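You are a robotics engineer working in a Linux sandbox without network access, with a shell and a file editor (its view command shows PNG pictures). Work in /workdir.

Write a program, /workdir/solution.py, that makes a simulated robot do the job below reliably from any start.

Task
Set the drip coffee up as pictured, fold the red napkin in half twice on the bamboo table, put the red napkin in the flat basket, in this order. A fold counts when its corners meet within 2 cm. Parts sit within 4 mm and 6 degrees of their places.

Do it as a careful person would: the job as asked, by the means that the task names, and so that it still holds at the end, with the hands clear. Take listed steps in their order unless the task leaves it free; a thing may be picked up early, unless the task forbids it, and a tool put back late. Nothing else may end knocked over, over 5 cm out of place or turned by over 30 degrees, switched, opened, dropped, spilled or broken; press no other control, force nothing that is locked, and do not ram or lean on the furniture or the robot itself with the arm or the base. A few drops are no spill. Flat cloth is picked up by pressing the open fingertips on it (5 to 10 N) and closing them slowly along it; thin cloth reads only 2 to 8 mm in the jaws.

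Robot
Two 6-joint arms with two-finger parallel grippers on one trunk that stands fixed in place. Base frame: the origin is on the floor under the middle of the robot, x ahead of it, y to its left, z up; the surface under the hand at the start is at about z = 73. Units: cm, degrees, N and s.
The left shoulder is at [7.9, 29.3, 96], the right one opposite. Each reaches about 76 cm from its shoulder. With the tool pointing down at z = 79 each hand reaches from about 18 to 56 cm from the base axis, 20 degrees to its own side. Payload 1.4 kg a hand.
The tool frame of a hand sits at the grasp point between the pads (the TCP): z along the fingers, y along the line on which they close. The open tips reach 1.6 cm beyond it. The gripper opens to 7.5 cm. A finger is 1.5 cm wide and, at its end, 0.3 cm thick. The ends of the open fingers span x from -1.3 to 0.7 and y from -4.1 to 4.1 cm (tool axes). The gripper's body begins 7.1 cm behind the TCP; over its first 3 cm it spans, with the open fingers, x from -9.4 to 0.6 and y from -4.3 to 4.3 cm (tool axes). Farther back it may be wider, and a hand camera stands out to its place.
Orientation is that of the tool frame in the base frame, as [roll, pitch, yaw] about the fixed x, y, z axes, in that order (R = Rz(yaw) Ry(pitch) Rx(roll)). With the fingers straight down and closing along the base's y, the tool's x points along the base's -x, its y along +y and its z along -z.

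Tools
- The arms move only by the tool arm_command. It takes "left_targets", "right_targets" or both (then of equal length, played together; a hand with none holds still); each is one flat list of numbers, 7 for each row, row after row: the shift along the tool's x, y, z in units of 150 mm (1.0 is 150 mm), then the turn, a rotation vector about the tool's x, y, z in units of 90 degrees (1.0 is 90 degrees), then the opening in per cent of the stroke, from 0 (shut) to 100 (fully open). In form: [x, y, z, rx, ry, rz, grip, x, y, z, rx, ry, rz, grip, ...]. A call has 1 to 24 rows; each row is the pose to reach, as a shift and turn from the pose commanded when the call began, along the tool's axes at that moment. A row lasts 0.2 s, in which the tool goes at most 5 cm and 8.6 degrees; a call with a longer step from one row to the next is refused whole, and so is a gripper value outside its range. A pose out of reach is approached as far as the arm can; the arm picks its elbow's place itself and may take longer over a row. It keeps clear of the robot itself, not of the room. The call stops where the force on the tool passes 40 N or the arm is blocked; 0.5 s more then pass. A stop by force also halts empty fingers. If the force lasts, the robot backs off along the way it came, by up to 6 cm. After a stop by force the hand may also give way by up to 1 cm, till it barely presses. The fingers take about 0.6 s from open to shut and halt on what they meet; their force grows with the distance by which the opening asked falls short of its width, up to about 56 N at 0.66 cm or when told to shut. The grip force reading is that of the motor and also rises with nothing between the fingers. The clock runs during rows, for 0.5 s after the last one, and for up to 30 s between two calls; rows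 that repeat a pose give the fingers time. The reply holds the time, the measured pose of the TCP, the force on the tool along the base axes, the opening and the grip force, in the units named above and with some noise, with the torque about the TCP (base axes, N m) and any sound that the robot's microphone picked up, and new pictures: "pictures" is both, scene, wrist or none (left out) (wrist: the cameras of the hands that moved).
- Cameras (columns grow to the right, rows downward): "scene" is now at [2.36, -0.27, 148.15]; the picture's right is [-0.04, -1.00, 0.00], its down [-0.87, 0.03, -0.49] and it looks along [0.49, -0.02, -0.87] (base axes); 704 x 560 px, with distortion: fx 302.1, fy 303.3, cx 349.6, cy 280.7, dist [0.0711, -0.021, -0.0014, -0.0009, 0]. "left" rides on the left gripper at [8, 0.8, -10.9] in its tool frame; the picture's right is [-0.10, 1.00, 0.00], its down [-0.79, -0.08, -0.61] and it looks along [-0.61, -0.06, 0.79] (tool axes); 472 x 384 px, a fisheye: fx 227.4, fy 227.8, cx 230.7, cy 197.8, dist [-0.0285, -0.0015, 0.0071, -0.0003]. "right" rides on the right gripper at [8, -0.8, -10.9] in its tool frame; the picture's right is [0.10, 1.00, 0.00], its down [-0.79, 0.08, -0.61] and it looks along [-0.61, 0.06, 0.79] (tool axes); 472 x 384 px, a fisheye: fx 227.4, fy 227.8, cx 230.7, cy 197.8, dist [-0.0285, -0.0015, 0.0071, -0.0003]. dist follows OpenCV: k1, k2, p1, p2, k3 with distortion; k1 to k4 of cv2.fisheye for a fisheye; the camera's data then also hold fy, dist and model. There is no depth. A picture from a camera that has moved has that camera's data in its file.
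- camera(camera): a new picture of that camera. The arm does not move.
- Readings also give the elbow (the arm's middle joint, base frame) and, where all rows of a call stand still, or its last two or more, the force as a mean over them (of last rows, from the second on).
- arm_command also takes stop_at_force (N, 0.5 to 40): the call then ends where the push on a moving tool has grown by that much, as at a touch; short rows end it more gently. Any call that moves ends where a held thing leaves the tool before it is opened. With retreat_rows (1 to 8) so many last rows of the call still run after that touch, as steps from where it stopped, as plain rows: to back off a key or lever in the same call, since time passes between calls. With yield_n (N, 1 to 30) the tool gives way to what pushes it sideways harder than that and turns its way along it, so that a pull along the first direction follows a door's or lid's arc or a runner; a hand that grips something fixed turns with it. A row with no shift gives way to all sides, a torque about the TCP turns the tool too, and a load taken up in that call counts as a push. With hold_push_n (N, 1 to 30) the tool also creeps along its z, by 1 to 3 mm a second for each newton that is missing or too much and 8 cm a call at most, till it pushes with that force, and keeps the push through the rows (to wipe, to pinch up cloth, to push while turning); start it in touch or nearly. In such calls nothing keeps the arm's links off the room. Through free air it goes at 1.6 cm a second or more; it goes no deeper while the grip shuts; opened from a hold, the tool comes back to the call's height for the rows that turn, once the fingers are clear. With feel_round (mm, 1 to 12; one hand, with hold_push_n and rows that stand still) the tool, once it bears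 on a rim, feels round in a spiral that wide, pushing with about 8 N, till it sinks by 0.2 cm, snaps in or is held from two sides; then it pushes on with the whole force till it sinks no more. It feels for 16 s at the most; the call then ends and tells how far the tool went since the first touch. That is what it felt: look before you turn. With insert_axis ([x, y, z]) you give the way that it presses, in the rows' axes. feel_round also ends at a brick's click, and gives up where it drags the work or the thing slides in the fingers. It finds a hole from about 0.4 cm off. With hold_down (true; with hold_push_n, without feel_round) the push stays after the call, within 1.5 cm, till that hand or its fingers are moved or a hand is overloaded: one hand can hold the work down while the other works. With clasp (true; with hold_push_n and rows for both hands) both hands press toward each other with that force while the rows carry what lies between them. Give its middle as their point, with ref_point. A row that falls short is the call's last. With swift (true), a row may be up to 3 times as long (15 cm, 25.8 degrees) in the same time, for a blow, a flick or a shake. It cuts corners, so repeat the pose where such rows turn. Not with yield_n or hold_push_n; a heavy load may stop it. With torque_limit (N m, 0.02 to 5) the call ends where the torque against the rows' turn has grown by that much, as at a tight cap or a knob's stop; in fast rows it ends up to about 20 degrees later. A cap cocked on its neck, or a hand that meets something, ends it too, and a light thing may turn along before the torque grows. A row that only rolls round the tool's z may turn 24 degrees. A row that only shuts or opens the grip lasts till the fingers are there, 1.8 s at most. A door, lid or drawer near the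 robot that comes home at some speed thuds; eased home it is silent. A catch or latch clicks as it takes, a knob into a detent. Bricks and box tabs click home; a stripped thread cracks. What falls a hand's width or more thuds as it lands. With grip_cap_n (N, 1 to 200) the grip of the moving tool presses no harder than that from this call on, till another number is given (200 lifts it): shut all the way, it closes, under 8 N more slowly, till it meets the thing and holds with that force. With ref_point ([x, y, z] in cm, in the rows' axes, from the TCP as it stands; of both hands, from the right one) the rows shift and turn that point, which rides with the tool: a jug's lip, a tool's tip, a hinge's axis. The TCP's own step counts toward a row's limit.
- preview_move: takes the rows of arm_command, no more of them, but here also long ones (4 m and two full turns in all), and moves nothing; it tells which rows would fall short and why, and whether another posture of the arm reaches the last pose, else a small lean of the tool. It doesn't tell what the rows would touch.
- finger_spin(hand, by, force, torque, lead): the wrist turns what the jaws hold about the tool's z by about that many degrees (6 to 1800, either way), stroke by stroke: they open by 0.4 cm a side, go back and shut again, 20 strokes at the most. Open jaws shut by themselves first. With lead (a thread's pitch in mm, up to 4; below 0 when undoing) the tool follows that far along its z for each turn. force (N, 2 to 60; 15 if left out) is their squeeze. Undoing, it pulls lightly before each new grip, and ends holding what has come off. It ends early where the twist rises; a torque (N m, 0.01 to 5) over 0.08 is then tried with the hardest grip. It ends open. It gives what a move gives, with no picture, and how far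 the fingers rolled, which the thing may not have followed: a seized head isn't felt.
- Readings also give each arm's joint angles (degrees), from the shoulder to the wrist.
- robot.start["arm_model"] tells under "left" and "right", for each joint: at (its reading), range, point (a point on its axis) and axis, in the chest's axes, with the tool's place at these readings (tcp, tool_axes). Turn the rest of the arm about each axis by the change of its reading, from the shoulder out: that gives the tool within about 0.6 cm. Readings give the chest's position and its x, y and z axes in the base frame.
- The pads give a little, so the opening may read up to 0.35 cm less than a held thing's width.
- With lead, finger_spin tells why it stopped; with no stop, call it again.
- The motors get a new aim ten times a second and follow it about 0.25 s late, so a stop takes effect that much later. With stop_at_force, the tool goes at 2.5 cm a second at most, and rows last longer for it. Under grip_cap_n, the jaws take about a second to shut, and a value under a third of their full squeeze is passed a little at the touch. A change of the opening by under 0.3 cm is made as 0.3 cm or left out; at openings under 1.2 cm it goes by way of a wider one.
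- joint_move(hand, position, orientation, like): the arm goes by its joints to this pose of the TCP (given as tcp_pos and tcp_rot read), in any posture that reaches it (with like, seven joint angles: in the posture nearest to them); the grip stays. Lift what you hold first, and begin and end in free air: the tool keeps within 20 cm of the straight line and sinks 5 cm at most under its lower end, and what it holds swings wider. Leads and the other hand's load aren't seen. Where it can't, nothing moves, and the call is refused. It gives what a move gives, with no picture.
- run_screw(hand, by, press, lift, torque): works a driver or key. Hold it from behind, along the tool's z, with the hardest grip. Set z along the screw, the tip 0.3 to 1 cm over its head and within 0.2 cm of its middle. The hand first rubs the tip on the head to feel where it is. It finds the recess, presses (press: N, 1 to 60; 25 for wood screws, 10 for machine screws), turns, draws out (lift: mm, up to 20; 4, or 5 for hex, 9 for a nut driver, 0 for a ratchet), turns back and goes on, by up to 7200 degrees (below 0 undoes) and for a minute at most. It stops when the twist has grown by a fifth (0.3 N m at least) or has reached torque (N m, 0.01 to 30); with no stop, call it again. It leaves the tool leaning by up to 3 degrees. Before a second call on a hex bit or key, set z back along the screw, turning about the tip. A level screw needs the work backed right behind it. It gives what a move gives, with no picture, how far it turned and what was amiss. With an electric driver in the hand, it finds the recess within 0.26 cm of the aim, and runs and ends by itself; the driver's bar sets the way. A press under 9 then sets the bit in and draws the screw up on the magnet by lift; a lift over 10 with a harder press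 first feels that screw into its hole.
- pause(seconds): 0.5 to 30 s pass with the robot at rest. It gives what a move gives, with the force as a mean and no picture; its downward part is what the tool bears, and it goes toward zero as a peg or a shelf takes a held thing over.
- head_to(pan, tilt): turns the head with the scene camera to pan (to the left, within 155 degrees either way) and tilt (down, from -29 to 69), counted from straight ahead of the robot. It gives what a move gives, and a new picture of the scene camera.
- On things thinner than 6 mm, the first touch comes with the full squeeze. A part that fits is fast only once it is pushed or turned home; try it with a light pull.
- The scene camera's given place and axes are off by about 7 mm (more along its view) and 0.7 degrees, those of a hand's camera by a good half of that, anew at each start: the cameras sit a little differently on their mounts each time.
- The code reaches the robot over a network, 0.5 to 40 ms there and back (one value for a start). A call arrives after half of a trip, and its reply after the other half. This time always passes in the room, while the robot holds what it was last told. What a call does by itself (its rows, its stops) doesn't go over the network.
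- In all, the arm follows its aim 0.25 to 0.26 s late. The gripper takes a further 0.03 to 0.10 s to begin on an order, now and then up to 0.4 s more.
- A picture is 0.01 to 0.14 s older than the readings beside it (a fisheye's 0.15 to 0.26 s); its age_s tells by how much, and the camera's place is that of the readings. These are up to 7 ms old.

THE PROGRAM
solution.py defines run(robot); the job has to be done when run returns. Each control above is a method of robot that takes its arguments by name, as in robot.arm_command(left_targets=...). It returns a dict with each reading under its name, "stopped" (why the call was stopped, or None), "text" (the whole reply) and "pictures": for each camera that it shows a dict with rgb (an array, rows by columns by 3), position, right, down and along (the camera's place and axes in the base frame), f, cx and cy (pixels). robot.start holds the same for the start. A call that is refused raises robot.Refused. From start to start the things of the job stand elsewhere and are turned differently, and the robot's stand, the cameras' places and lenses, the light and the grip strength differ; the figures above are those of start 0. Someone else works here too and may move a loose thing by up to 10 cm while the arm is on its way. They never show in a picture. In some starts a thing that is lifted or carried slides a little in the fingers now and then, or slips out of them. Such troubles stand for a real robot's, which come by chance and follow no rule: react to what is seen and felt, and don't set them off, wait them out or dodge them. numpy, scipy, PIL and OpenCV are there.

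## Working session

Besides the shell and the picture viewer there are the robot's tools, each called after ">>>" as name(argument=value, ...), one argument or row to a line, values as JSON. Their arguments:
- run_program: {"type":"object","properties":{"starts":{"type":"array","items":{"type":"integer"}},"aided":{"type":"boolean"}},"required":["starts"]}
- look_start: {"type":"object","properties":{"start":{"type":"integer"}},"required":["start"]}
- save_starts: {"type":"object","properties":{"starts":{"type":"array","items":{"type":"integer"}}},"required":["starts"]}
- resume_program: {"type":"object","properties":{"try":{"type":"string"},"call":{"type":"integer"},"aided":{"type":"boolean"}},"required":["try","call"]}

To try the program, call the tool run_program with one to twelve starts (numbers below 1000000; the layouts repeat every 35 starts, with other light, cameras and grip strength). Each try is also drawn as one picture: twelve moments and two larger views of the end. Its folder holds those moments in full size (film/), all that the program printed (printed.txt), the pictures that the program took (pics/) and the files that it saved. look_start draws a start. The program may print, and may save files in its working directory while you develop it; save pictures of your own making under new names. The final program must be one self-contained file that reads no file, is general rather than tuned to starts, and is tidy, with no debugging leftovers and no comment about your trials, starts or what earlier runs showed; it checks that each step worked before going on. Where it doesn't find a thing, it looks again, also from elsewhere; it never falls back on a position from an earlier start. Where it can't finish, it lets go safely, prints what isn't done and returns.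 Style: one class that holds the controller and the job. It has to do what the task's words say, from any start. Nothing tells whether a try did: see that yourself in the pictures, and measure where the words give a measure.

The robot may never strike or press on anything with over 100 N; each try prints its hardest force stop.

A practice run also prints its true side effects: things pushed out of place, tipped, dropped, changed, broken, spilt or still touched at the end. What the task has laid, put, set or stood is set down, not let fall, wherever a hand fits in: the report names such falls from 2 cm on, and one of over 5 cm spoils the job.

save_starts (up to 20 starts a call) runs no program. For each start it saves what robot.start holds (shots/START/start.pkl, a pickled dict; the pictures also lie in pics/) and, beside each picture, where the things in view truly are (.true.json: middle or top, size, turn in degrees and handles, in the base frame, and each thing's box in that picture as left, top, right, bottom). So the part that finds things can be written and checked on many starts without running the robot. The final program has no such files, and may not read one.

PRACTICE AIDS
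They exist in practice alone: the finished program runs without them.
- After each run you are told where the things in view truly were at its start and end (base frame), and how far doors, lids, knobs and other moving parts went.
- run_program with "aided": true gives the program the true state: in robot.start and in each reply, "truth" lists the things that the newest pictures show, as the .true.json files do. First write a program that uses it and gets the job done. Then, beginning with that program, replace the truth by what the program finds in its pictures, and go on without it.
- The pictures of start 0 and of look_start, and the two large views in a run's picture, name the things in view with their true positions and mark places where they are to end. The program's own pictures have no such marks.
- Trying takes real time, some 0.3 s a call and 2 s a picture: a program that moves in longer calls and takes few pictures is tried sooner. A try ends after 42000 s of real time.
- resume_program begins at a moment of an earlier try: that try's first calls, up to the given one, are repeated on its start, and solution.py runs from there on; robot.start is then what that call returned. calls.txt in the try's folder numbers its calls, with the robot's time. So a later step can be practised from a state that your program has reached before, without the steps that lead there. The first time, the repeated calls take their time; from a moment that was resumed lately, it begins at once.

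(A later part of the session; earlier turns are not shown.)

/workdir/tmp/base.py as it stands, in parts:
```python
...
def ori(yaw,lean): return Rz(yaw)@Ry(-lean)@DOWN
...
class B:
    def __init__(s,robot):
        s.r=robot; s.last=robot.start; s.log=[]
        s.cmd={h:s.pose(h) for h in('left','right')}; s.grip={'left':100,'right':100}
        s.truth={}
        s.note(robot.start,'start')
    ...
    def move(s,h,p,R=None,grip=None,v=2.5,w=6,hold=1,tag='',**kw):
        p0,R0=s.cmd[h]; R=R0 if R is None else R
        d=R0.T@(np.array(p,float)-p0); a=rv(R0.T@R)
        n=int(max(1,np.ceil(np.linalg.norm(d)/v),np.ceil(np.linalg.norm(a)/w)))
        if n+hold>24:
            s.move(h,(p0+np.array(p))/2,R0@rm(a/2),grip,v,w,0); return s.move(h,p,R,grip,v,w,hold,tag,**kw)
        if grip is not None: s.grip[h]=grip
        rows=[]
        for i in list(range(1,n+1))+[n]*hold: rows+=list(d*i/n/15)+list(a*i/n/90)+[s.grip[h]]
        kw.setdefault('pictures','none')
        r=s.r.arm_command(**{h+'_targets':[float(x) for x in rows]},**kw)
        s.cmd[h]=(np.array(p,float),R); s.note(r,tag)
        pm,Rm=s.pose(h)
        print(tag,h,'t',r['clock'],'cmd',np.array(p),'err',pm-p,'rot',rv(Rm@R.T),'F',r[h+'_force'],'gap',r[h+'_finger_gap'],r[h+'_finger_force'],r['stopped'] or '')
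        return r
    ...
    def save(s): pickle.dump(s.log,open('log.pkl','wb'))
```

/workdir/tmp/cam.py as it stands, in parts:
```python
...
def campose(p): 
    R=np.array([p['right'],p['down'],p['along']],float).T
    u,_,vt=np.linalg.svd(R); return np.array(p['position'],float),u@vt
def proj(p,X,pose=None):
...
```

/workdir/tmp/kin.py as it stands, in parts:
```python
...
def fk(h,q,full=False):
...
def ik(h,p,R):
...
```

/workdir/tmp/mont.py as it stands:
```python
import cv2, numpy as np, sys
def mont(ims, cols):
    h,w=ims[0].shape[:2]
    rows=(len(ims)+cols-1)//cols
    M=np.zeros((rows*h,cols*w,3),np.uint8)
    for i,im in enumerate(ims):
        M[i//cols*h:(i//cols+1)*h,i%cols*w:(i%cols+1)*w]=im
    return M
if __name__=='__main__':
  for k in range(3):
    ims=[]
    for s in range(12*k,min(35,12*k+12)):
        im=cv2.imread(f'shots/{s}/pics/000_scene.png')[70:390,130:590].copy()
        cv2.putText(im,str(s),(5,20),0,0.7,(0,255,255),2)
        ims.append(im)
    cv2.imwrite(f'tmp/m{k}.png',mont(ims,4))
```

View /workdir/tmp/a.png

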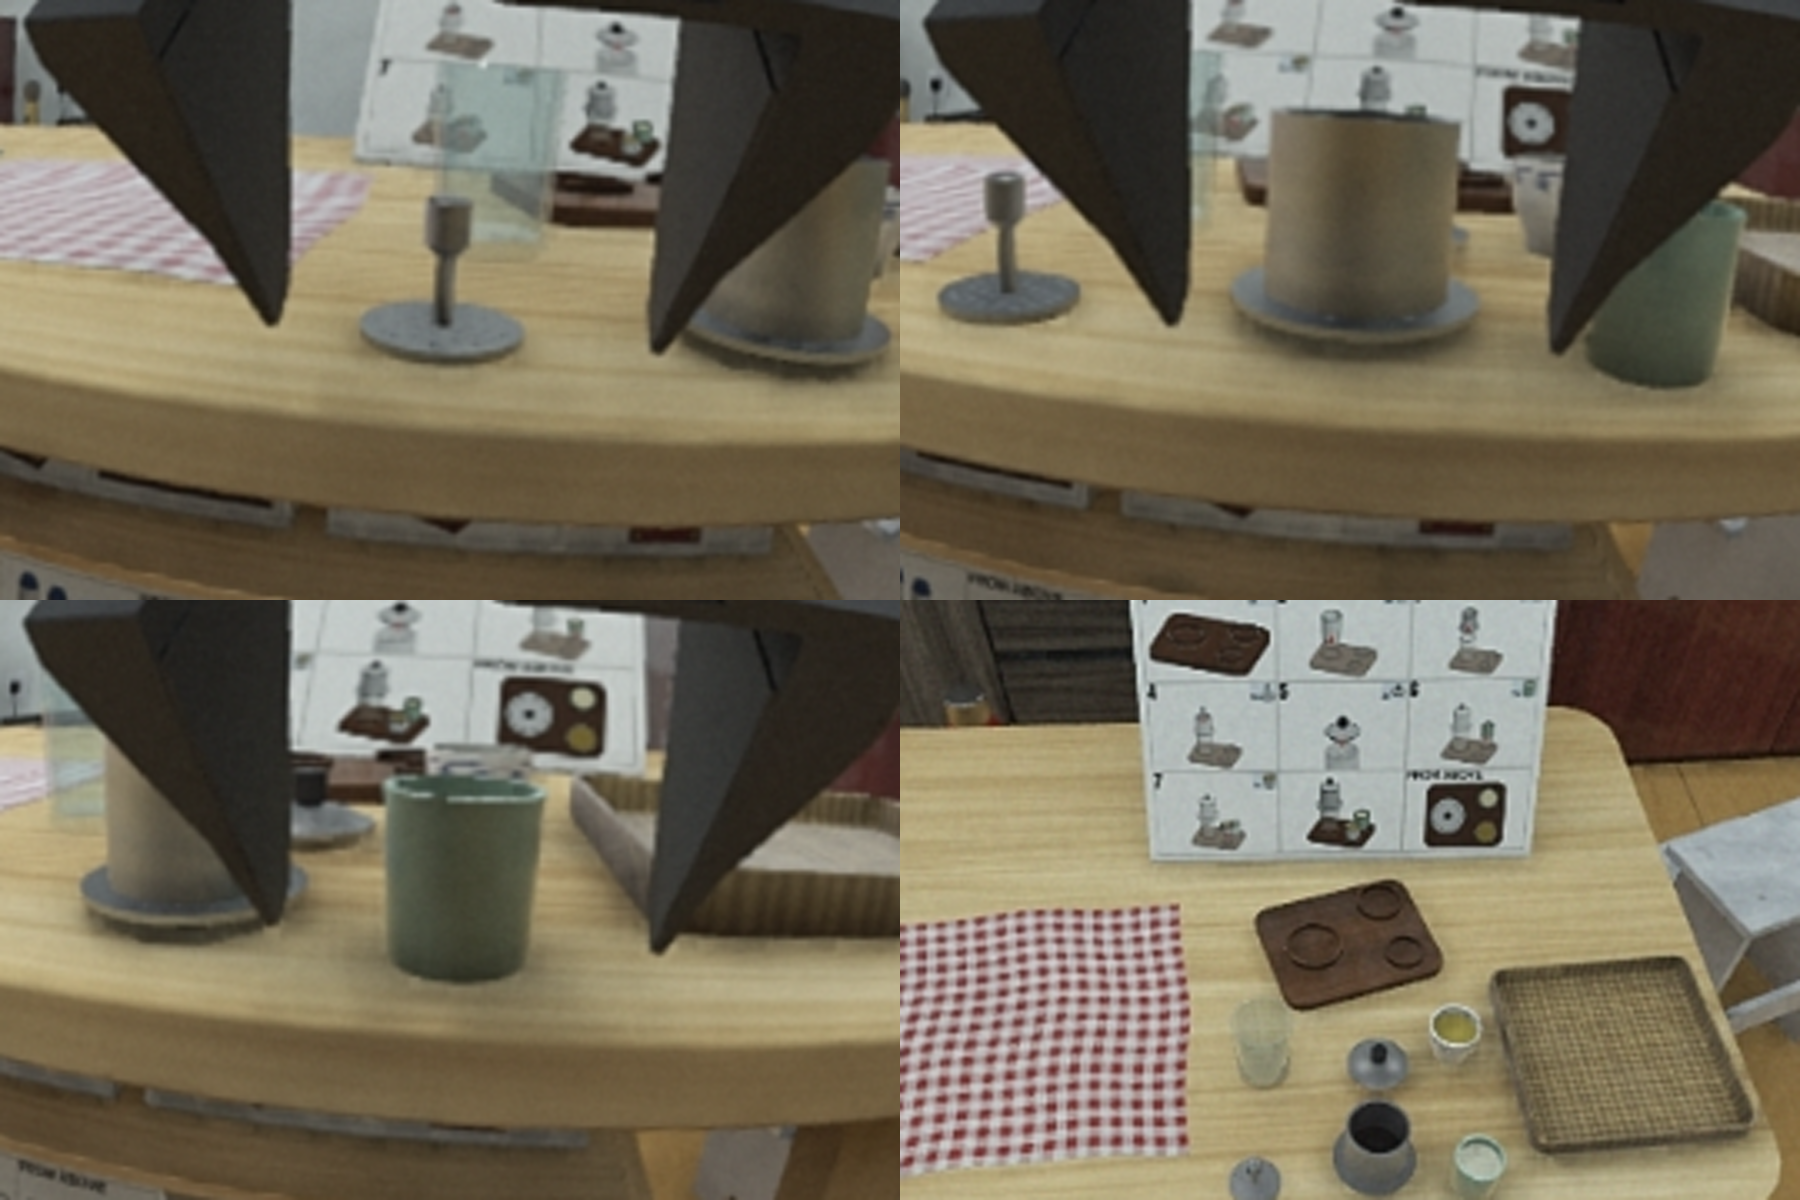

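```bash
cd /workdir; pip list 2>/dev/null | head -40 | tr '\n' ';' | tr -s ' '; cat > tmp/fit0.py <<'E'
import pickle,cv2,numpy as np,sys
from scipy.optimize import least_squares
from scipy.ndimage import map_coordinates
sys.path.insert(0,'/workdir/tmp')
from cam import *
from mont import mont
np.set_printoptions(precision=2,suppress=True,linewidth=170)
def chans(rgb):
    f=cv2.GaussianBlur(rgb.astype(np.float32),(0,0),0.8); l=np.log(f+12)
    return np.dstack([np.log(f.mean(2)+25),l[...,2]-l[...,0]*.5-l[...,1]*.5,l[...,0]-l[...,1]])
def handmask(p):
    m=np.zeros(p['rgb'].shape[:2],np.uint8)
    if p['model']!='fisheye': return m==0
    cv2.circle(m,(int(p['cx']),int(p['cy'])),232,1,-1)
    return m>0
def dark_hand(p):
    f=cv2.GaussianBlur(p['rgb'].astype(np.float32),(0,0),1); return f
def rrect(c,yaw,a,b,r,z,n=14):
    P=[];N=[]
    for k,(sx,sy) in enumerate([(1,1),(-1,1),(-1,-1),(1,-1)]):
        for t in np.radians(90*k+np.array([15,45,75])):
            nn=np.array([np.cos(t),np.sin(t)]);P.append([sx*(a-r),sy*(b-r)]+r*nn);N.append(nn)
    for s in(1,-1):
        for t in np.linspace(-1,1,n): P+=[[t*(a-r),s*b],[s*a,t*(b-r)]];N+=[[0,s],[s,0]]
    y=np.radians(yaw);R=np.array([[np.cos(y),-np.sin(y)],[np.sin(y),np.cos(y)]])
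    P=np.array(P)@R.T+c[:2];N=np.array(N)@R.T
    return np.c_[P,np.full(len(P),z)],np.c_[N,np.zeros(len(N))]
def ring(c,r,z,n=32):
    a=np.linspace(0,2*np.pi,n,endpoint=False);N=np.c_[np.cos(a),np.sin(a),0*a]
    return np.array([c[0],c[1],z])+r*N,N
G=dict(sa=8.5,sb=6.8,sr=1.5,sz=74.3,sa0=8.5,sb0=6.8,phin_r=2.42,phin_z=79.1,fl_r=3.65,fl_z=73.8,lid_r=2.88,lid_z=73.7,pr_r=2.28,pr_z=73.15,pot_r=1.95,pot_z=77.6,tea_r=2.22,tea_z=77.2)
def curves(T,t,g):
    C=[];s=T['coffee server']
    P,N=rrect(s['centre'],s['yaw'],g['sa'],g['sb'],g['sr'],g['sz']); near=((t-P)*N).sum(1)>0
    P0,_=rrect(s['centre'],s['yaw'],g['sa0'],g['sb0'],g['sr'],73.0)
    P[near]=P0[near]
    C.append(('server',P,N,'step',[1,0,0]))
    C.append(('phin',*ring(T['phin cup']['centre'],g['phin_r'],g['phin_z']),'step',[1,0,0]))
    C.append(('flange',*ring(T['phin cup']['centre'],g['fl_r'],g['fl_z']),'step',[0,-2,0]))
    C.append(('lid',*ring(T['phin lid']['centre'],g['lid_r'],g['lid_z']),'step',[0,-2,0]))
    C.append(('press',*ring(T['phin press']['centre'],g['pr_r'],g['pr_z']),'step',[0,-2,0]))
    C.append(('pot',*ring(T['milk pot']['centre'],g['pot_r'],g['pot_z']),'ridge',[0.5,0,-4]))
    C.append(('tea',*ring(T['small tea cup']['centre'],g['tea_r'],g['tea_z']),'ridge',[2,1,0]))
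    return C
CYL=[('small tumbler',2.8,80.8),('phin cup',2.7,79.1),('milk pot',2.1,77.6),('small tea cup',2.3,77.2)]
def visible(T,P,t,name):
    ok=np.ones(len(P),bool)
    for n,r,z in CYL:
        c=np.array(T[n]['centre'][:2])
        if (name,n) in [('phin','phin cup'),('pot','milk pot'),('tea','small tea cup')]: continue
        for zz in np.linspace(73.5,z,8):
            s=(zz-P[:,2])/(t[2]-P[:,2]);Q=P[:,:2]+s[:,None]*(t[:2]-P[:,:2])
            ok&=~((s>0)&(np.linalg.norm(Q-c,axis=1)<r+.3))
    return ok
def fingermask(p,hand):
    m=np.zeros(p['rgb'].shape[:2],np.uint8);cv2.circle(m,(int(p['cx']),int(p['cy'])),228,1,-1)
    if hand=='right': poly=[[172,156],[182,165],[172,265],[282,280],[283,175],[293,167],[320,200],[382,265],[330,384],[120,384],[75,265],[125,205]]
    else: poly=[[472-11-x,y] for x,y in [[172,156],[182,165],[172,265],[282,280],[283,175],[293,167],[320,200],[382,265],[330,384],[120,384],[75,265],[125,205]]]
    k=np.zeros_like(m);cv2.fillPoly(k,[np.array(poly,np.int32)],1);k=cv2.dilate(k,np.ones((17,17),np.uint8))
    return (m>0)&(k==0)
def profile(ch,uv,n,kind,w,L):
    s=np.arange(-L-2,L+2.01,.5);X=uv[:,None]+s[None,:,None]*n[:,None]
    v=cv2.remap(ch@np.array(w,np.float32),X[...,0].astype(np.float32),X[...,1].astype(np.float32),cv2.INTER_LINEAR,borderMode=cv2.BORDER_REPLICATE)
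    r=(v[:,6:-2]-v[:,2:-6]) if kind=='step' else (v[:,4:-4]-.5*(v[:,:-8]+v[:,8:]))*2
    return s[4:-4],r
def apply(pose,d):
    t,R=pose;return t+d[:3],Ro.from_rotvec(d[3:],degrees=True).as_matrix()@R
def measure(p,ch,mask,T,g,pose,L):
    M=[]
    for k,(name,P,N,kind,w) in enumerate(curves(T,pose[0],g)):
        uv=proj(p,P,pose);tg=proj(p,P+.05*np.cross([0,0,1],N),pose)-uv;n=np.c_[tg[:,1],-tg[:,0]];n/=np.linalg.norm(n,axis=1)[:,None]
        n*=np.sign(((proj(p,P+.05*N,pose)-uv)*n).sum(1))[:,None]
        I=np.round(uv).astype(int);ok=(I[:,0]>3)&(I[:,1]>3)&(I[:,0]<mask.shape[1]-4)&(I[:,1]<mask.shape[0]-4)
        ok[ok]=mask[I[ok,1],I[ok,0]];ok&=visible(T,P,pose[0],name)
        if ok.sum()<3: continue
        s,r=profile(ch,uv[ok],n[ok],kind,w,L)
        j=np.argmax(r*np.exp(-.5*(s/L)**2),1);a=np.arange(len(j));good=(j>0)&(j<len(s)-1)&(r[a,j]>.08);j=np.clip(j,1,len(s)-2)
        y0,y1,y2=r[a,j-1],r[a,j],r[a,j+1];off=s[j]+.5*np.clip(.5*(y0-y2)/np.minimum(y0-2*y1+y2,-1e-6),-1,1)
        M.append((k,np.where(ok)[0][good],(uv[ok]+off[:,None]*n[ok])[good],n[ok][good]))
    return M
def resid(p,T,g,pose,M,t0):
    C=curves(T,t0,g)
    return np.concatenate([((proj(p,C[k][1][i],pose)-uv)*n).sum(1) for k,i,uv,n in M])
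def coarse(p,ch,mask,T,g,pose,pivot):
    best=(-1,None);F={}
    C=curves(T,pose[0],g);chb=cv2.GaussianBlur(ch,(0,0),1.5)
    cand=np.array([[a,b,c] for a in np.arange(-7,7.1,1) for b in np.arange(-7,7.1,1) for c in np.arange(-6,6.1,2)])
    Rs=Ro.from_rotvec(cand,degrees=True).as_matrix();sc=np.zeros(len(cand))
    for name,P,N,kind,w in C:
        if kind!='step': continue
        v=chb@np.array(w,np.float32);ok=visible(T,P,pose[0],name);P=P[ok];N=N[ok]
        if len(P)==0: continue
        f=lambda Q:proj(p,np.einsum('kji,nj->kni',Rs,Q-pivot)+pivot,pose).astype(np.float32)
        a,b=f(P+.25*N),f(P-.25*N);S=lambda im,x:cv2.remap(im,x[...,0],x[...,1],cv2.INTER_LINEAR)
        m=mask.astype(np.float32);sc+=(np.clip(S(v,a)-S(v,b),-.4,.4)*S(m,a)*S(m,b)).sum(1)
    Q=Rs[np.argmax(sc)];return Q@(pose[0]-pivot)+pivot,Q@pose[1]
def fit(p,hand,T,g,pivot,pose=None):
    ch=chans(p['rgb']);mask=fingermask(p,hand) if hand!='scene' else np.ones(ch.shape[:2],bool)
    if pose is None: pose=coarse(p,ch,mask,T,g,campose(p),pivot); Ls=[8,5,3,2]
    else: Ls=[2,2]
    for L in Ls:
        M=measure(p,ch,mask,T,g,pose,L)
        r=least_squares(lambda d:np.r_[resid(p,T,g,apply(pose,d),M,pose[0]),d*.3],np.zeros(6),loss='cauchy',f_scale=L/4)
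        pose=apply(pose,r.x)
    return pose,M,resid(p,T,g,pose,M,pose[0])
def load(run):
    L=pickle.load(open(run+'/log.pkl','rb'));T={};V=[]
    for tag,r,c in L:
        for t in r.get('truth') or []: T.setdefault(t['name'],t)
    for tag,r,c in L:
        for cam,p in (r.get('pictures') or {}).items():
            if cam!='scene' and not tag.startswith('side'): V.append(dict(tag=tag,hand=cam,p=p,r=r,T=T,run=run))
    return V
def show(v,g,sc=1.3):
    p=v['p'];im=cv2.resize(p['rgb'][...,::-1],None,fx=sc,fy=sc,interpolation=cv2.INTER_CUBIC)
    for c in curves(v['T'],v['pose'][0],g):
        for u in proj(p,c[1],v['pose']): cv2.circle(im,tuple(np.round(((u+.5)*sc-.5)*16).astype(int)),12,(0,255,0),-1,cv2.LINE_AA,4)
    return im
if __name__=='__main__':
    V=load('runs/004_start18')+load('runs/004_start0')
    for v in V:
        v['pose'],v['M'],e=fit(v['p'],v['hand'],v['T'],G,np.array(v['r'][v['hand']+'_tcp_pos']));v['n']=(abs(e)<1).sum();v['frac']=(abs(e)<1).mean()
    keys=list(G);g=dict(G)
    for it in range(3):
        W=[v for v in V if v['n']>80 and v['frac']>.7]
        A=np.zeros((len(keys),)*2);b=np.zeros(len(keys))
        for v in W:
            f=lambda d:resid(v['p'],v['T'],{k:g[k]+x for k,x in zip(keys,d[6:])},apply(v['pose'],d[:6]),v['M'],v['pose'][0])
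            n=6+len(keys);e=f(np.zeros(n));J=np.array([(f(np.eye(n)[i]*1e-3)-e)/1e-3 for i in range(n)]).T;w=1/(1+(e/.6)**2)
            H=J.T@(J*w[:,None]);gr=J.T@(w*e);K=np.linalg.solve(H[:6,:6],np.c_[H[:6,6:],gr[:6]])
            A+=H[6:,6:]-H[6:,:6]@K[:,:-1];b+=gr[6:]-H[6:,:6]@K[:,-1]
        d=-np.linalg.solve(A+np.eye(len(keys)),b);g={k:g[k]+x for k,x in zip(keys,d)}
        for v in V:
            v['pose'],v['M'],e=fit(v['p'],v['hand'],v['T'],g,None,v['pose']);v['n']=(abs(e)<1).sum();v['frac']=(abs(e)<1).mean();v['rms']=np.median(abs(e))
        print(len(W),len(V),{k:round(float(x),2) for k,x in g.items()},np.median([v['rms'] for v in V]))
    pickle.dump((V,g),open('tmp/V.pkl','wb'))
    cv2.imwrite('tmp/a.png',mont([show(v,g)[:330] for v in V[2::9]][:9],3))
E
time python3 tmp/fit0.py
```

```text
77 80 {'sa': 8.46, 'sb': 6.8, 'sr': 2.05, 'sz': 73.92, 'sa0': 8.49, 'sb0': 6.69, 'phin_r': 2.4, 'phin_z': 78.98, 'fl_r': 3.67, 'fl_z': 73.72, 'lid_r': 2.89, 'lid_z': 73.61, 'pr_r': 2.26, 'pr_z': 73.18, 'pot_r': 1.95, 'pot_z': 77.42, 'tea_r': 2.23, 'tea_z': 77.07} 0.1762041718003343
78 80 {'sa': 8.45, 'sb': 6.79, 'sr': 2.07, 'sz': 73.88, 'sa0': 8.48, 'sb0': 6.69, 'phin_r': 2.4, 'phin_z': 78.96, 'fl_r': 3.67, 'fl_z': 73.71, 'lid_r': 2.9, 'lid_z': 73.61, 'pr_r': 2.25, 'pr_z': 73.21, 'pot_r': 1.95, 'pot_z': 77.38, 'tea_r': 2.23, 'tea_z': 77.05} 0.1658061384300373
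78 80 {'sa': 8.44, 'sb': 6.77, 'sr': 2.07, 'sz': 73.88, 'sa0': 8.48, 'sb0': 6.69, 'phin_r': 2.4, 'phin_z': 78.95, 'fl_r': 3.67, 'fl_z': 73.71, 'lid_r': 2.9, 'lid_z': 73.61, 'pr_r': 2.25, 'pr_z': 73.21, 'pot_r': 1.95, 'pot_z': 77.37, 'tea_r': 2.23, 'tea_z': 77.04} 0.1658079544127296
real	0m38.185s
user	0m36.748s
sys	0m1.575s
```

View /workdir/tmp/a.png

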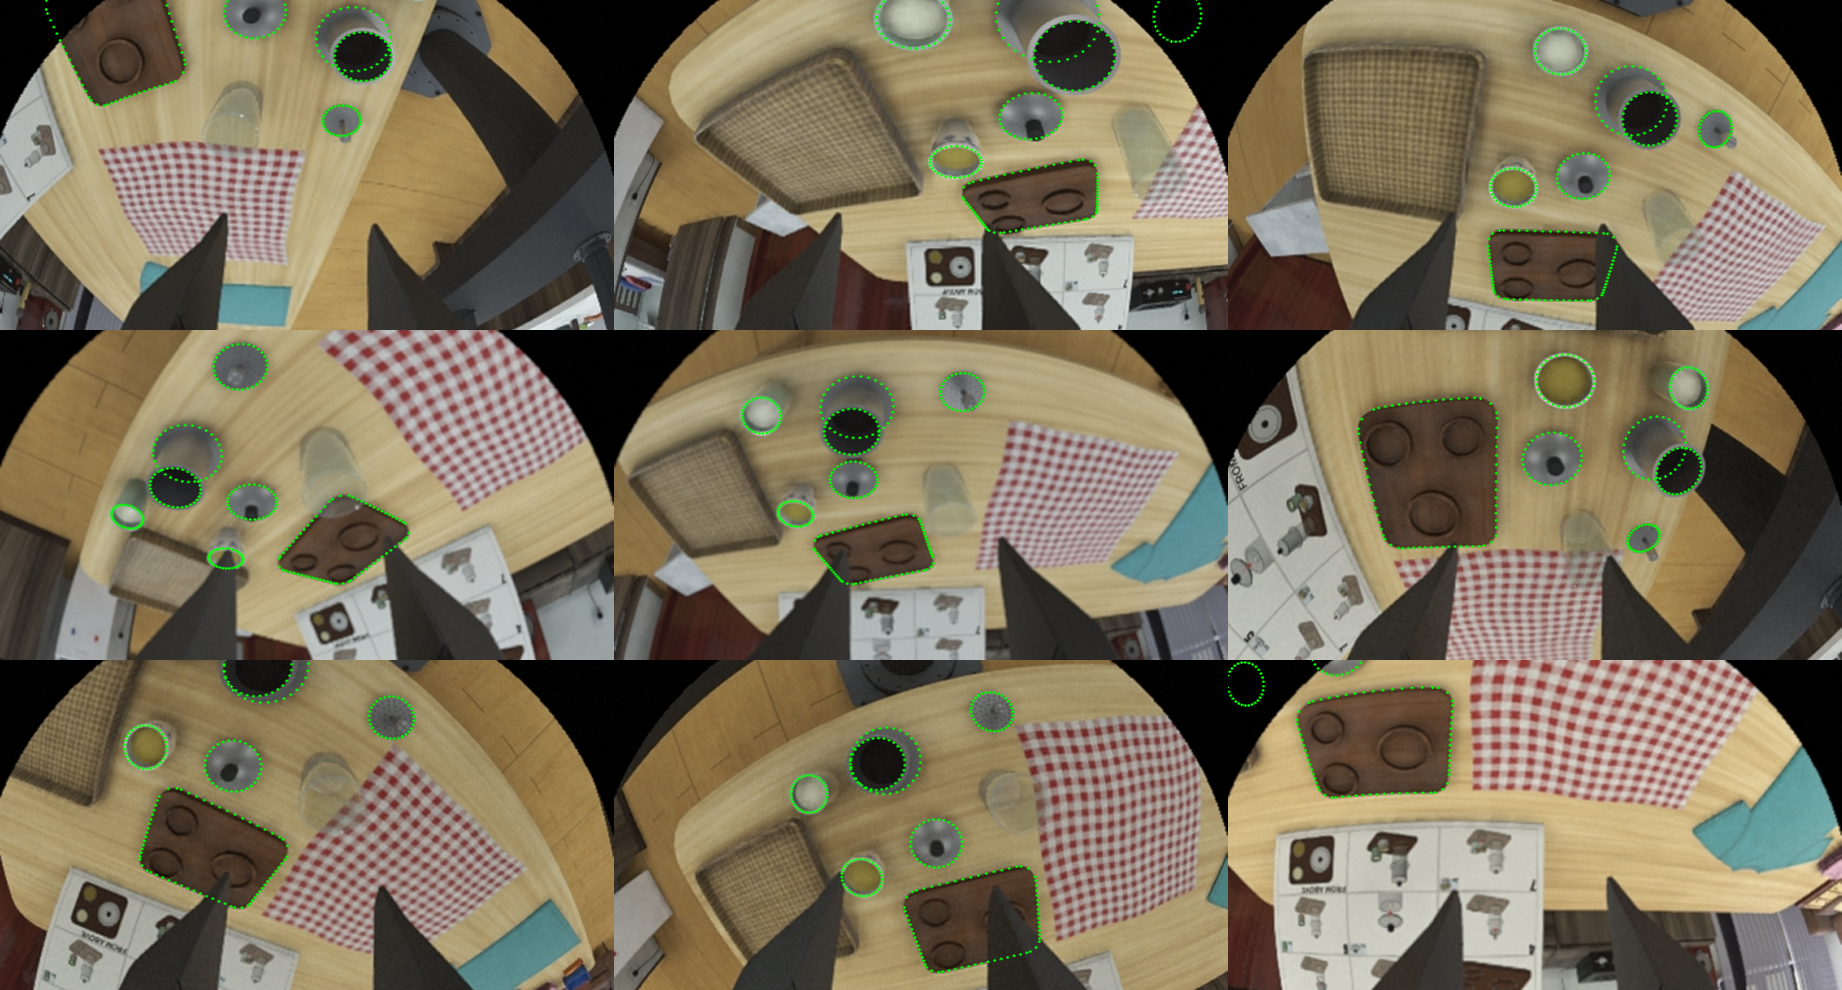

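```bash
cd /workdir; cat > tmp/err0.py <<'E'
import pickle,numpy as np,sys
sys.path.insert(0,'/workdir/tmp')
from cam import *
import kin
np.set_printoptions(precision=2,suppress=True,linewidth=170,sign=' ',floatmode='fixed')
V,g=pickle.load(open('tmp/V.pkl','rb'))
for v in V[:40]:
    h=v['hand'];r=v['r'];p=np.array(r[h+'_tcp_pos']);R=Ro.from_euler('xyz',r[h+'_tcp_rot'],degrees=True).as_matrix()
    t0,R0=campose(v['p']);t1,R1=v['pose'];Q=R1@R0.T
    p1=Q@(p-t0)+t1;q=np.delete(r[h+'_joint angles'],2);q1=kin.ik(h,p1,Q@R)
    print(v['tag'].ljust(8),v['n'],np.round(q).astype(int),'dp',p1-p,'drot',Ro.from_matrix(Q).as_rotvec(degrees=True),'dq',None if q1 is None else q1-kin.ik(h,p,R))
E
python3 tmp/err0.py
```

```text
start    178 [ 21  20  88  72  90  21] dp [-0.00 -0.08  0.28] drot [-1.50  0.58 -2.68] dq [ 0.11  0.73 -1.54  1.89  1.17  2.80]
start    95 [ 32  17  86  77  90  32] dp [ 0.16 -0.39  0.08] drot [ 0.74 -0.27 -3.52] dq [ 1.14  1.27 -1.90  0.79  0.77 -2.38]
right0   133 [ 28  46  44  81  68 -67] dp [-0.22 -0.82  0.05] drot [-2.30  2.17 -2.63] dq [-0.36  2.37 -4.64  4.45  1.31  2.27]
right1   245 [ 22  42  56  81  84 -73] dp [-0.38 -0.37  0.26] drot [-1.79  1.29 -2.70] dq [ 0.10  1.38 -2.74  2.99  1.17  2.80]
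right2   166 [ 25  23  90  36  99  14] dp [-0.49 -0.31 -0.18] drot [ 0.32  1.04 -2.53] dq [-0.10 -0.30  0.45  1.07  0.61  2.49]
right3   231 [  20    2  112   34  105   23] dp [-0.45  0.07 -0.10] drot [ 0.45  0.67 -2.21] dq [ 0.41 -0.08 -0.01  1.26  0.76  2.68]
right4   165 [ 22  55  43  71  64 -66] dp [-0.27 -0.85 -0.10] drot [-1.90  2.64 -2.64] dq [-0.46  2.25 -4.36  4.30  1.15  2.23]
right5   79 [ 26  59  34  54  99  15] dp [-0.62 -0.37 -0.33] drot [ 0.22  1.03 -2.35] dq [-0.04 -1.70  3.60 -0.67  0.64  2.35]
right6   215 [ 19  35  81  59  68 -76] dp [-0.31 -0.55  0.05] drot [-1.89  2.31 -2.45] dq [-0.14  1.15 -2.13  2.91  1.20  2.38]
right7   216 [ 34  28  82  54  93   9] dp [-0.22 -0.47  0.07] drot [-1.06  0.98 -2.77] dq [-0.22  0.38 -0.85  2.01  0.98  2.38]
right8   182 [ 38  38  73  50  85 -16] dp [-0.23 -0.76 -0.06] drot [-1.50  1.33 -2.88] dq [-0.37  0.36 -0.71  2.13  1.13  2.28]
right9   177 [  20   18  109   26  110   34] dp [-0.33  0.10 -0.09] drot [ 0.37  0.33 -2.23] dq [ 0.37  0.07 -0.13  1.19  0.73  2.70]
right10  245 [ 30  43  59  79  92 -62] dp [-0.23 -0.49  0.29] drot [-1.76  0.56 -2.90] dq [-0.10  1.15 -2.27  2.59  1.18  2.82]
right11  196 [ 31  32  85  55  99  46] dp [-0.03 -0.27  0.01] drot [-1.09  0.34 -2.68] dq [-0.03  0.53 -0.89  1.64  1.12  2.57]
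right12  208 [ 16  42  64  70  74 -73] dp [-0.42 -0.39  0.16] drot [-1.62  2.04 -2.63] dq [ 0.04  1.20 -2.45  2.95  1.19  2.69]
right13  209 [ 36  53  33  84  97  38] dp [-0.26 -0.29  0.05] drot [-1.30  0.43 -2.54] dq [ 0.15  0.95 -1.96  2.47  1.19  2.56]
right14  229 [ 23  25  87  51  68 -51] dp [-0.42 -0.60 -0.06] drot [-1.43  2.43 -2.47] dq [-0.29  0.70 -1.30  2.63  0.94  2.14]
right15  207 [ 12  35  72  66  91  11] dp [-0.24  0.09  0.21] drot [-0.57  0.98 -2.68] dq [ 0.17  0.56 -1.31  1.92  0.66  2.80]
right16  130 [ 26  50  53  50  91   3] dp [-0.57 -0.32 -0.16] drot [-0.32  1.47 -2.69] dq [ 0.02 -0.11  0.15  1.49  0.89  2.59]
right17  200 [  31   41   59   73  100   54] dp [-0.09 -0.22  0.09] drot [-1.30  0.15 -2.66] dq [ 0.17  0.61 -1.28  1.98  1.33  2.75]
right18  219 [ 16  38  68  65  91   3] dp [-0.31 -0.09  0.14] drot [-0.63  1.11 -2.75] dq [ 0.01  0.56 -1.20  1.93  0.72  2.68]
right19  210 [ 14  38  58  58  73 -32] dp [-0.66 -0.31 -0.14] drot [-0.15  2.40 -2.60] dq [-0.13  0.16 -0.44  1.92  0.67  2.52]
right20  215 [  38   22   87   50  105   34] dp [-0.36 -0.29 -0.06] drot [-0.57  0.47 -2.36] dq [ 0.21 -0.01 -0.05  1.43  1.06  2.43]
right21  231 [ 32  30  76  68  82 -56] dp [-0.31 -0.58  0.14] drot [-2.01  1.10 -2.63] dq [-0.05  0.75 -1.37  2.29  1.34  2.49]
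right22  210 [ 10  47  43  80  92  13] dp [-0.42  0.03  0.14] drot [-0.32  0.85 -2.80] dq [ 0.10  0.03 -0.37  1.36  0.61  2.84]
right23  225 [ 12  40  61  67  72 -57] dp [-0.49 -0.44  0.08] drot [-0.88  2.41 -2.80] dq [-0.23  0.99 -2.04  2.79  0.86  2.58]
right24  186 [ 29  37  76  59  92  10] dp [-0.15 -0.37  0.18] drot [-1.17  0.90 -2.78] dq [-0.24  0.59 -1.33  2.17  0.92  2.45]
right25  225 [ 20  23 102  31  68 -38] dp [-0.44 -0.56 -0.14] drot [-0.83  2.66 -2.47] dq [-0.41  0.50 -0.99  2.53  0.70  2.09]
left0    195 [ 38  38  76  49  67 -53] dp [-0.38 -0.34 -0.27] drot [-0.04 -1.70 -3.14] dq [ 0.85 -0.67  1.77 -1.38  0.31 -2.71]
left1    187 [ 36  39  67  51  90   0] dp [-0.07 -0.44 -0.29] drot [ 1.07 -0.95 -3.58] dq [ 0.81  0.39  0.06 -0.60  0.20 -3.11]
left2    126 [  30   44   63   48  101   22] dp [ 0.05 -0.28 -0.09] drot [ 1.95 -0.05 -3.52] dq [ 0.59  1.12 -1.79  0.93  0.29 -3.45]
left3    198 [ 32  55  42  62  90   0] dp [ 0.11 -0.25 -0.30] drot [ 1.01 -0.73 -3.34] dq [ 0.48  0.73 -0.66 -0.14  0.17 -3.12]
left4    160 [ 27  42  71  36  92   4] dp [-0.06 -0.32 -0.22] drot [ 1.91 -0.80 -3.03] dq [ 0.77  0.40 -0.18 -0.19  0.62 -2.99]
left5    82 [ 32  44  66  66  89 -10] dp [ 0.09 -0.64  0.21] drot [ 1.59 -0.13 -3.57] dq [ 1.36  1.89 -3.63  2.49  1.25 -2.30]
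left6    169 [  35   33   76   41  103   22] dp [ 0.05 -0.23 -0.24] drot [ 2.19 -0.49 -3.09] dq [ 0.65  0.79 -0.67 -0.02  0.61 -3.23]
left7    141 [ 32  34  77  53  83 -22] dp [-0.08 -0.61 -0.10] drot [ 0.90 -0.67 -3.71] dq [ 1.11  0.68 -0.89  0.45  0.35 -2.83]
left8    185 [23 37 81 28 85 -7] dp [-0.10 -0.38 -0.09] drot [ 1.81 -0.95 -3.19] dq [ 0.82  0.20 -0.17  0.07  0.39 -3.11]
left9    207 [ 38  48  47  52  77 -19] dp [-0.26 -0.44 -0.22] drot [ 1.25 -1.88 -3.08] dq [ 0.92 -0.21  0.87 -0.71  0.63 -3.05]
left10   221 [  48   48   42   77  109   55] dp [ 0.26 -0.14 -0.32] drot [ 2.02  0.12 -3.31] dq [ 0.26  2.92 -4.59  2.13  0.58 -3.43]
left11   186 [  37   24   88   51  111   48] dp [ 0.21 -0.10 -0.22] drot [ 1.83  0.28 -3.54] dq [ 0.28  1.06 -0.98 -0.08  0.24 -3.74]
```

```bash
cd /workdir; cat > tmp/err1.py <<'E'
import pickle,numpy as np,sys
sys.path.insert(0,'/workdir/tmp')
from cam import *
from fit0 import resid
from scipy.optimize import least_squares
import kin
np.set_printoptions(precision=2,suppress=True,linewidth=170,sign=' ',floatmode='fixed')
V,g=pickle.load(open('tmp/V.pkl','rb'))
def torque(h,q):
    m=[0,1.5,1.0,.5,.4,.7]
    def U(q):
        p,R,P=kin.fk(h,q,True); return 1.5*(P[1]+P[2])[2]/2+1.0*(P[2]+P[3])[2]/2+.5*(P[3]+P[4])[2]/2+.9*(p+R@[-3,0,-9])[2]
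    return np.array([(U(q+np.eye(6)[i]*.01)-U(q))/np.radians(.01) for i in range(6)])*-.0981
for run in ['runs/004_start18','runs/004_start0']:
  for h in ['right','left']:
    W=[v for v in V if v['run']==run and v['hand']==h]
    prev=None
    for v in W:
        r=v['r'];p=np.array(r[h+'_tcp_pos']);R=Ro.from_euler('xyz',r[h+'_tcp_rot'],degrees=True).as_matrix()
        t0,R0=campose(v['p']);v['q']=kin.ik(h,p,R);v['mount']=(R.T@(t0-p),R.T@R0);v['tau']=torque(h,v['q'])
        v['dir']=np.zeros(6) if prev is None else np.sign(v['q']-prev);prev=v['q']
    W=[v for v in W if v['n']>100 and v['frac']>.7]
    def pose(v,x,mode):
        dq=x[:6].copy()
        if mode>=1: dq+=x[12:18]*v['tau']
        if mode>=2: dq+=x[18:24]*v['dir']
        p,R=kin.fk(h,v['q']+dq);return p+R@(v['mount'][0]+x[6:9]),R@Ro.from_rotvec(x[9:12],degrees=True).as_matrix()@v['mount'][1]
    for mode in (0,1,2):
        f=lambda x:np.concatenate([resid(v['p'],v['T'],g,pose(v,x,mode),v['M'],v['pose'][0]) for v in W]+[x*np.r_[[.5]*6,[4]*6,[1]*12]])
        r=least_squares(f,np.zeros(24),loss='soft_l1');x=r.x
        E=[]
        for v in W:
            t,R=pose(v,x,mode);Q=v['pose'][1]@R.T;p=np.array(v['r'][h+'_tcp_pos']);E.append(np.r_[Q@(p-t)+v['pose'][0]-p,Ro.from_matrix(Q).as_rotvec(degrees=True)])
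        print(run[-7:],h,mode,'med px %.2f'%np.median(abs(r.fun)),'dq',x[:6],'mount',x[6:12],'\n    sag',x[12:18],'dir',x[18:],'rms',np.std(E,0))
E
python3 tmp/err1.py
```

```text
start18 right 0 med px 0.64 dq [ 0.06  1.10 -0.33  0.81  1.19  2.47] mount [-0.10 -0.14 -1.04 -0.55  0.20  0.39] 
    sag [ 0.00  0.00  0.00  0.00  0.00  0.00] dir [ 0.00  0.00  0.00  0.00  0.00  0.00] rms [ 0.12  0.15  0.09  0.24  0.13  0.14]
start18 right 1 med px 0.59 dq [ 0.06  1.54 -1.08  1.23  1.21  2.59] mount [ 0.00 -0.16 -0.86 -0.56  0.08  0.27] 
    sag [-0.00 -0.04  0.04  0.20 -0.12  0.12] dir [ 0.00  0.00  0.00  0.00  0.00  0.00] rms [ 0.10  0.14  0.06  0.21  0.14  0.14]
start18 right 2 med px 0.42 dq [ 0.12  1.48 -1.83  1.54  1.30  2.82] mount [ 0.11 -0.18 -0.57 -0.56 -0.03  0.14] 
    sag [ 0.00 -0.03  0.13  0.30  0.54  0.08] dir [-0.18  0.02  0.05  0.01 -0.05 -0.08] rms [ 0.08  0.09  0.06  0.22  0.16  0.15]
start18 left 0 med px 0.42 dq [ 0.06  0.67  0.06 -0.07 -0.10 -3.60] mount [-0.28 -0.36 -0.18  0.03 -0.62  0.09] 
    sag [ 0.00  0.00  0.00  0.00  0.00  0.00] dir [ 0.00  0.00  0.00  0.00  0.00  0.00] rms [ 0.07  0.09  0.09  0.20  0.19  0.15]
start18 left 1 med px 0.39 dq [ 0.06 -0.18  2.37 -0.28 -0.10 -3.64] mount [-0.33 -0.38  0.13 -0.00 -0.69  0.08] 
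    sag [ 0.00  0.03 -0.39  0.82  1.90 -0.03] dir [ 0.00  0.00  0.00  0.00  0.00  0.00] rms [ 0.05  0.07  0.08  0.16  0.14  0.15]
start18 left 2 med px 0.29 dq [ 0.17 -0.39  3.75 -0.52  0.01 -3.50] mount [-0.27 -0.38  0.29 -0.04 -0.53  0.08] 
    sag [-0.00  0.04 -0.64  1.18  0.95 -0.01] dir [-0.09 -0.05 -0.02  0.03 -0.02 -0.05] rms [ 0.06  0.07  0.07  0.15  0.17  0.14]
_start0 right 0 med px 1.10 dq [-2.04  1.52  0.09  1.92 -2.02  0.04] mount [-0.82 -0.74 -0.73 -1.10  0.79 -0.36] 
    sag [ 0.00  0.00  0.00  0.00  0.00  0.00] dir [ 0.00  0.00  0.00  0.00  0.00  0.00] rms [ 0.18  0.36  0.23  0.77  0.37  0.21]
_start0 right 1 med px 0.80 dq [-2.01  4.22 -1.93  4.70 -1.99 -0.15] mount [-0.15 -0.51  0.13 -0.60 -0.21 -0.27] 
    sag [-0.00 -0.19 -0.30  1.56 -0.04 -0.06] dir [ 0.00  0.00  0.00  0.00  0.00  0.00] rms [ 0.16  0.28  0.09  0.46  0.45  0.13]
_start0 right 2 med px 0.77 dq [-1.88  4.57 -2.66  4.39 -1.82 -0.00] mount [-0.14 -0.61  0.15 -0.80 -0.34 -0.31] 
    sag [ 0.00 -0.24 -0.07  1.38 -0.35 -0.12] dir [-0.21  0.07 -0.02  0.06 -0.06 -0.03] rms [ 0.20  0.20  0.08  0.46  0.53  0.15]
_start0 left 0 med px 0.50 dq [-0.21  0.80  0.69 -0.08  0.78 -1.21] mount [-0.05 -0.21 -0.38 -0.07 -0.07  0.04] 
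    sag [ 0.00  0.00  0.00  0.00  0.00  0.00] dir [ 0.00  0.00  0.00  0.00  0.00  0.00] rms [ 0.07  0.16  0.10  0.34  0.21  0.09]
_start0 left 1 med px 0.40 dq [-0.08  1.62 -1.20  1.13  0.77 -1.18] mount [ 0.14 -0.13  0.17 -0.14 -0.34  0.05] 
    sag [ 0.00 -0.07  0.10  0.88  1.05  0.00] dir [ 0.00  0.00  0.00  0.00  0.00  0.00] rms [ 0.08  0.15  0.09  0.30  0.18  0.09]
_start0 left 2 med px 0.35 dq [-0.20  2.47 -0.26  0.72  0.62 -1.39] mount [ 0.08 -0.22 -0.12 -0.20 -0.43  0.06] 
    sag [ 0.00 -0.13 -0.06  0.86  0.73 -0.01] dir [-0.08 -0.06 -0.13 -0.04 -0.14 -0.08] rms [ 0.07  0.14  0.09  0.30  0.20  0.07]
```

```bash
cd /workdir
sed -i "s/^        print(tag,h,'t'/        print(file=s.f,*(tag,h,'t'/; s/r\['stopped'\] or '')$/r['stopped'] or ''),flush=True)/; s/s.r=robot; /s.r=robot; s.f=open('out.txt','w'); /" tmp/base.py
(cat tmp/base.py; sed -n '/^T0=/,/^def ori/p' tmp/kin.py; cat <<'E'
def run(robot):
    b=B(robot)
    b.move('left',[25,42,98],ori(30,0),tag='parkL',v=4,w=8)
    b.move('right',[25,-42,98],ori(-30,0),tag='parkR',v=4,w=8)
    r=b.cam('scene','scene')
    T=b.truth
    S=np.array(T['coffee server']['centre'])
    b.move('left',[32,12,88],ori(0,0),tag='L',v=4,w=8)
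    b.move('right',[32,-8,94],ori(90,45),tag='view1',v=4,w=8,hold=3,pictures='both')
    b.move('left',[32,12,88],ori(-90,0),tag='L',v=4,w=8)
    b.cam('right','view2')
    b.move('left',[32,12,88],ori(-90,0),tag='L',grip=0,hold=5)
    b.cam('right','view3')
    b.move('left',[25,42,98],ori(30,0),tag='parkL',v=4,w=8,grip=100)
    b.move('right',[32,-14,94],ori(15,32),tag='a',v=4,w=8)
    b.move('right',[S[0]-5,S[1],88],ori(10,32),tag='a',v=4,w=8)
    b.move('right',[S[0]-5.5,S[1]-1,78],ori(10,32),tag='a',hold=3,pictures='both')
    r=b.move('right',[S[0]-5.5,S[1]-1,73],tag='touch',stop_at_force=4,v=.4,pictures='both')
    print(r['text'],file=b.f)
    b.cmd['right']=b.pose('right')
    b.move('right',b.cmd['right'][0],tag='still',hold=3)
    r=b.move('right',b.cmd['right'][0]+[-6.5,0,0],tag='drag',v=.5,hold_push_n=6,pictures='both')
    print(r['text'],file=b.f)
    b.cmd['right']=b.pose('right')
    b.move('right',b.cmd['right'][0]+[0,0,15],tag='up',pictures='both')
    b.save()
E
) > solution.py
```

```text
(no output)
```

>>> run_program(
  starts=[19],
  aided=true,
)

```text
start 19: the program ran to its end; ended at 36 s after 17 calls; force stops 0; side effects: none; picture: runs/005_start19/film.png
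truly, at the start (base frame, cm): coffee server middle [62.2, -14.0, 73.9], turned -91.0 degrees; small tumbler middle [39.5, -4.5, 76.9], turned -81.0 degrees; phin cup middle [32.7, -13.3, 76.0], turned -90.0 degrees; phin press middle [32.1, -2.3, 75.0], turned -88.0 degrees; phin lid middle [41.9, -13.2, 74.5], turned -58.0 degrees; milk pot middle [31.1, -21.8, 75.3], turned 26.0 degrees; small tea cup middle [41.9, -22.9, 75.1], turned -97.0 degrees; red napkin middle [46.3, 16.5, 73.0], its own corners [[29.4, 30.9, 73.1], [31.9, 0.7, 73.1], [62.2, 2.7, 73.1], [59.7, 32.8, 73.1]], 100% lying open; bamboo table top [60.0, 31.5, 73.0], turned -90.0 degrees; guest basket top [41.0, -37.3, 73.4], turned -90.0 degrees; flat basket middle [41.0, -37.3, 74.2], turned -90.0 degrees
truly, at the end (base frame, cm): coffee server middle [59.8, -14.8, 73.9], turned -95.0 degrees; small tumbler middle [39.5, -4.5, 76.9], turned -81.0 degrees; phin cup middle [32.7, -13.3, 76.0], turned -90.0 degrees; phin press middle [32.1, -2.3, 75.0], turned -88.0 degrees; phin lid middle [41.9, -13.2, 74.5], turned -58.0 degrees; milk pot middle [31.1, -21.8, 75.3], turned 26.0 degrees; small tea cup middle [41.9, -22.9, 75.1], turned -97.0 degrees; red napkin middle [46.3, 16.5, 73.0], its own corners [[29.4, 30.9, 73.1], [31.9, 0.7, 73.1], [62.2, 2.7, 73.1], [59.7, 32.8, 73.1]], 100% lying open; bamboo table top [60.0, 31.5, 73.0], turned -90.0 degrees; guest basket top [41.0, -37.3, 73.4], turned -90.0 degrees; coffee leaflet middle [81.4, -12.5, 86.3], turned -93.0 degrees; flat basket middle [41.0, -37.3, 74.2], turned -90.0 degrees; teal t-shirt middle [51.6, 60.5, 73.2], its own corners (two of the hem, then the upper outer ends) [[29.7, 42.3, 73.2], [27.3, 75.5, 73.2], [61.3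, 86.5, 73.3], [64.8, 36.2, 73.3]], the middle of its top edge [71.8, 62.0, 73.2], 100% lying open
```

```bash
cd /workdir; grep -v -E '^(left|chest|head|right_elbow|park|L )' runs/005_start19/out.txt | cut -c1-260; python3 - <<'E'
import pickle,cv2,numpy as np,sys
sys.path.insert(0,'tmp')
from mont import mont
from cam import *
L=pickle.load(open('runs/005_start19/log.pkl','rb'))
ims=[];last=None
for t,r,c in L:
    if 'left_tcp_pos' in r: last=r
    if t in('view1','view2','view3'):
        p=r['pictures']['right'];P=np.array(last['left_tcp_pos']);R=Ro.from_euler('xyz',last['left_tcp_rot'],degrees=True).as_matrix()
        # resample onto the plane through the TCP
        a,b=np.meshgrid(np.arange(-15,15,.05),np.arange(-26,4,.05))
        X=P+(a[...,None]*R[:,0 if t=='view1' else 1]+b[...,None]*R[:,2])
        uv=proj(p,X).astype(np.float32);im=cv2.remap(p['rgb'][...,::-1],uv[...,0],uv[...,1],cv2.INTER_CUBIC)
        im=(255*(im/255.)**.6).astype(np.uint8)
        for k in range(0,600,100): cv2.line(im,(k,0),(k,600),(0,255,0));cv2.line(im,(0,k+20),(600,k+20),(0,255,0))
        ims.append(im)
    if t in('touch','drag'): ims.append(cv2.resize(r['pictures']['scene']['rgb'][100:340,250:490,::-1],(600,600),interpolation=cv2.INTER_CUBIC))
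    if t=='drag': ims.append(cv2.resize(r['pictures']['right']['rgb'][0:384,44:428,::-1],(600,600),interpolation=cv2.INTER_CUBIC))
cv2.imwrite('tmp/a.png',mont(ims,3))
E
```

```text
view1 right t 11.3 cmd [32 -8 94] err [ 0.   -0.05  0.22] rot [ 0.2  -0.28 -0.28] F [-0.1, 0.5, 0.1] gap 7.5 0.1 
a right t 23.1 cmd [ 32 -14  94] err [-0.06  0.01 -0.02] rot [ 0.24 -0.25  0.01] F [-0.8, 0.0, -0.8] gap 7.5 0.0 
a right t 25.2 cmd [ 57.2 -14.   88. ] err [0.14 0.16 0.2 ] rot [ 0.19 -0.58  0.05] F [-2.0, -0.6, -0.5] gap 7.5 0.1 
a right t 27.3 cmd [ 56.7 -15.   78. ] err [0.09 0.12 0.42] rot [ 0.   -0.51 -0.15] F [0.9, -0.1, 0.4] gap 7.5 0.0 
touch right t 29.3 cmd [ 56.7 -15.   73. ] err [0.17 0.12 3.81] rot [ 0.   -0.51 -0.05] F [-0.2, -0.2, 1.1] gap 7.5 0.0 stopped in row 7 (right hand): the force on the tool changed by as much as was asked; the commanded pose now lies on the row's line, as far 
clock: 29.3
right_tcp_pos: [56.87, -14.88, 76.81]
right_tcp_rot: [-179.9, 32.5, -170.0]
right_force: [-0.2, -0.2, 1.1]
right_moment: [0.03, 0.02, 0.05]
right_finger_gap: 7.5
right_finger_force: 0.0
right_joint angles: [17.3, 50.8, 0.0, 84.6, 12.3, 94.0, 6.1]
right joints allow a turn about the tool's z of: [110.0, -120.0]
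stopped in row 7 (right hand): the force on the tool changed by as much as was asked; the commanded pose now lies on the row's line, as far along as the tool got
still right t 30.6 cmd [ 56.87 -14.88  76.81] err [-0.01 -0.01  0.  ] rot [0.17 0.03 0.11] F [-0.7, 1.1, 0.3] gap 7.5 0.1 
drag right t 34.1 cmd [ 50.37 -14.88  76.81] err [ 5.47  0.54 -0.06] rot [ 1.92 -7.29 -1.07] F [-0.2, -1.2, 5.1] gap 7.5 0.1 
clock: 34.1
right_tcp_pos: [55.84, -14.34, 76.75]
right_tcp_rot: [179.2, 40.0, -171.6]
right_force: [-0.2, -1.2, 5.1]
right_moment: [0.03, 0.02, 0.06]
right_finger_gap: 7.5
right_finger_force: 0.1
right_joint angles: [18.6, 46.1, 0.0, 98.0, -3.7, 95.8, 7.9]
right joints allow a turn about the tool's z of: [110.0, -130.0]
up right t 36.2 cmd [ 55.84 -14.34  91.75] err [-1.49  0.01 -3.91] rot [-2.04  8.08  0.97] F [-1.1, 0.2, 0.3] gap 7.5 0.0 
```

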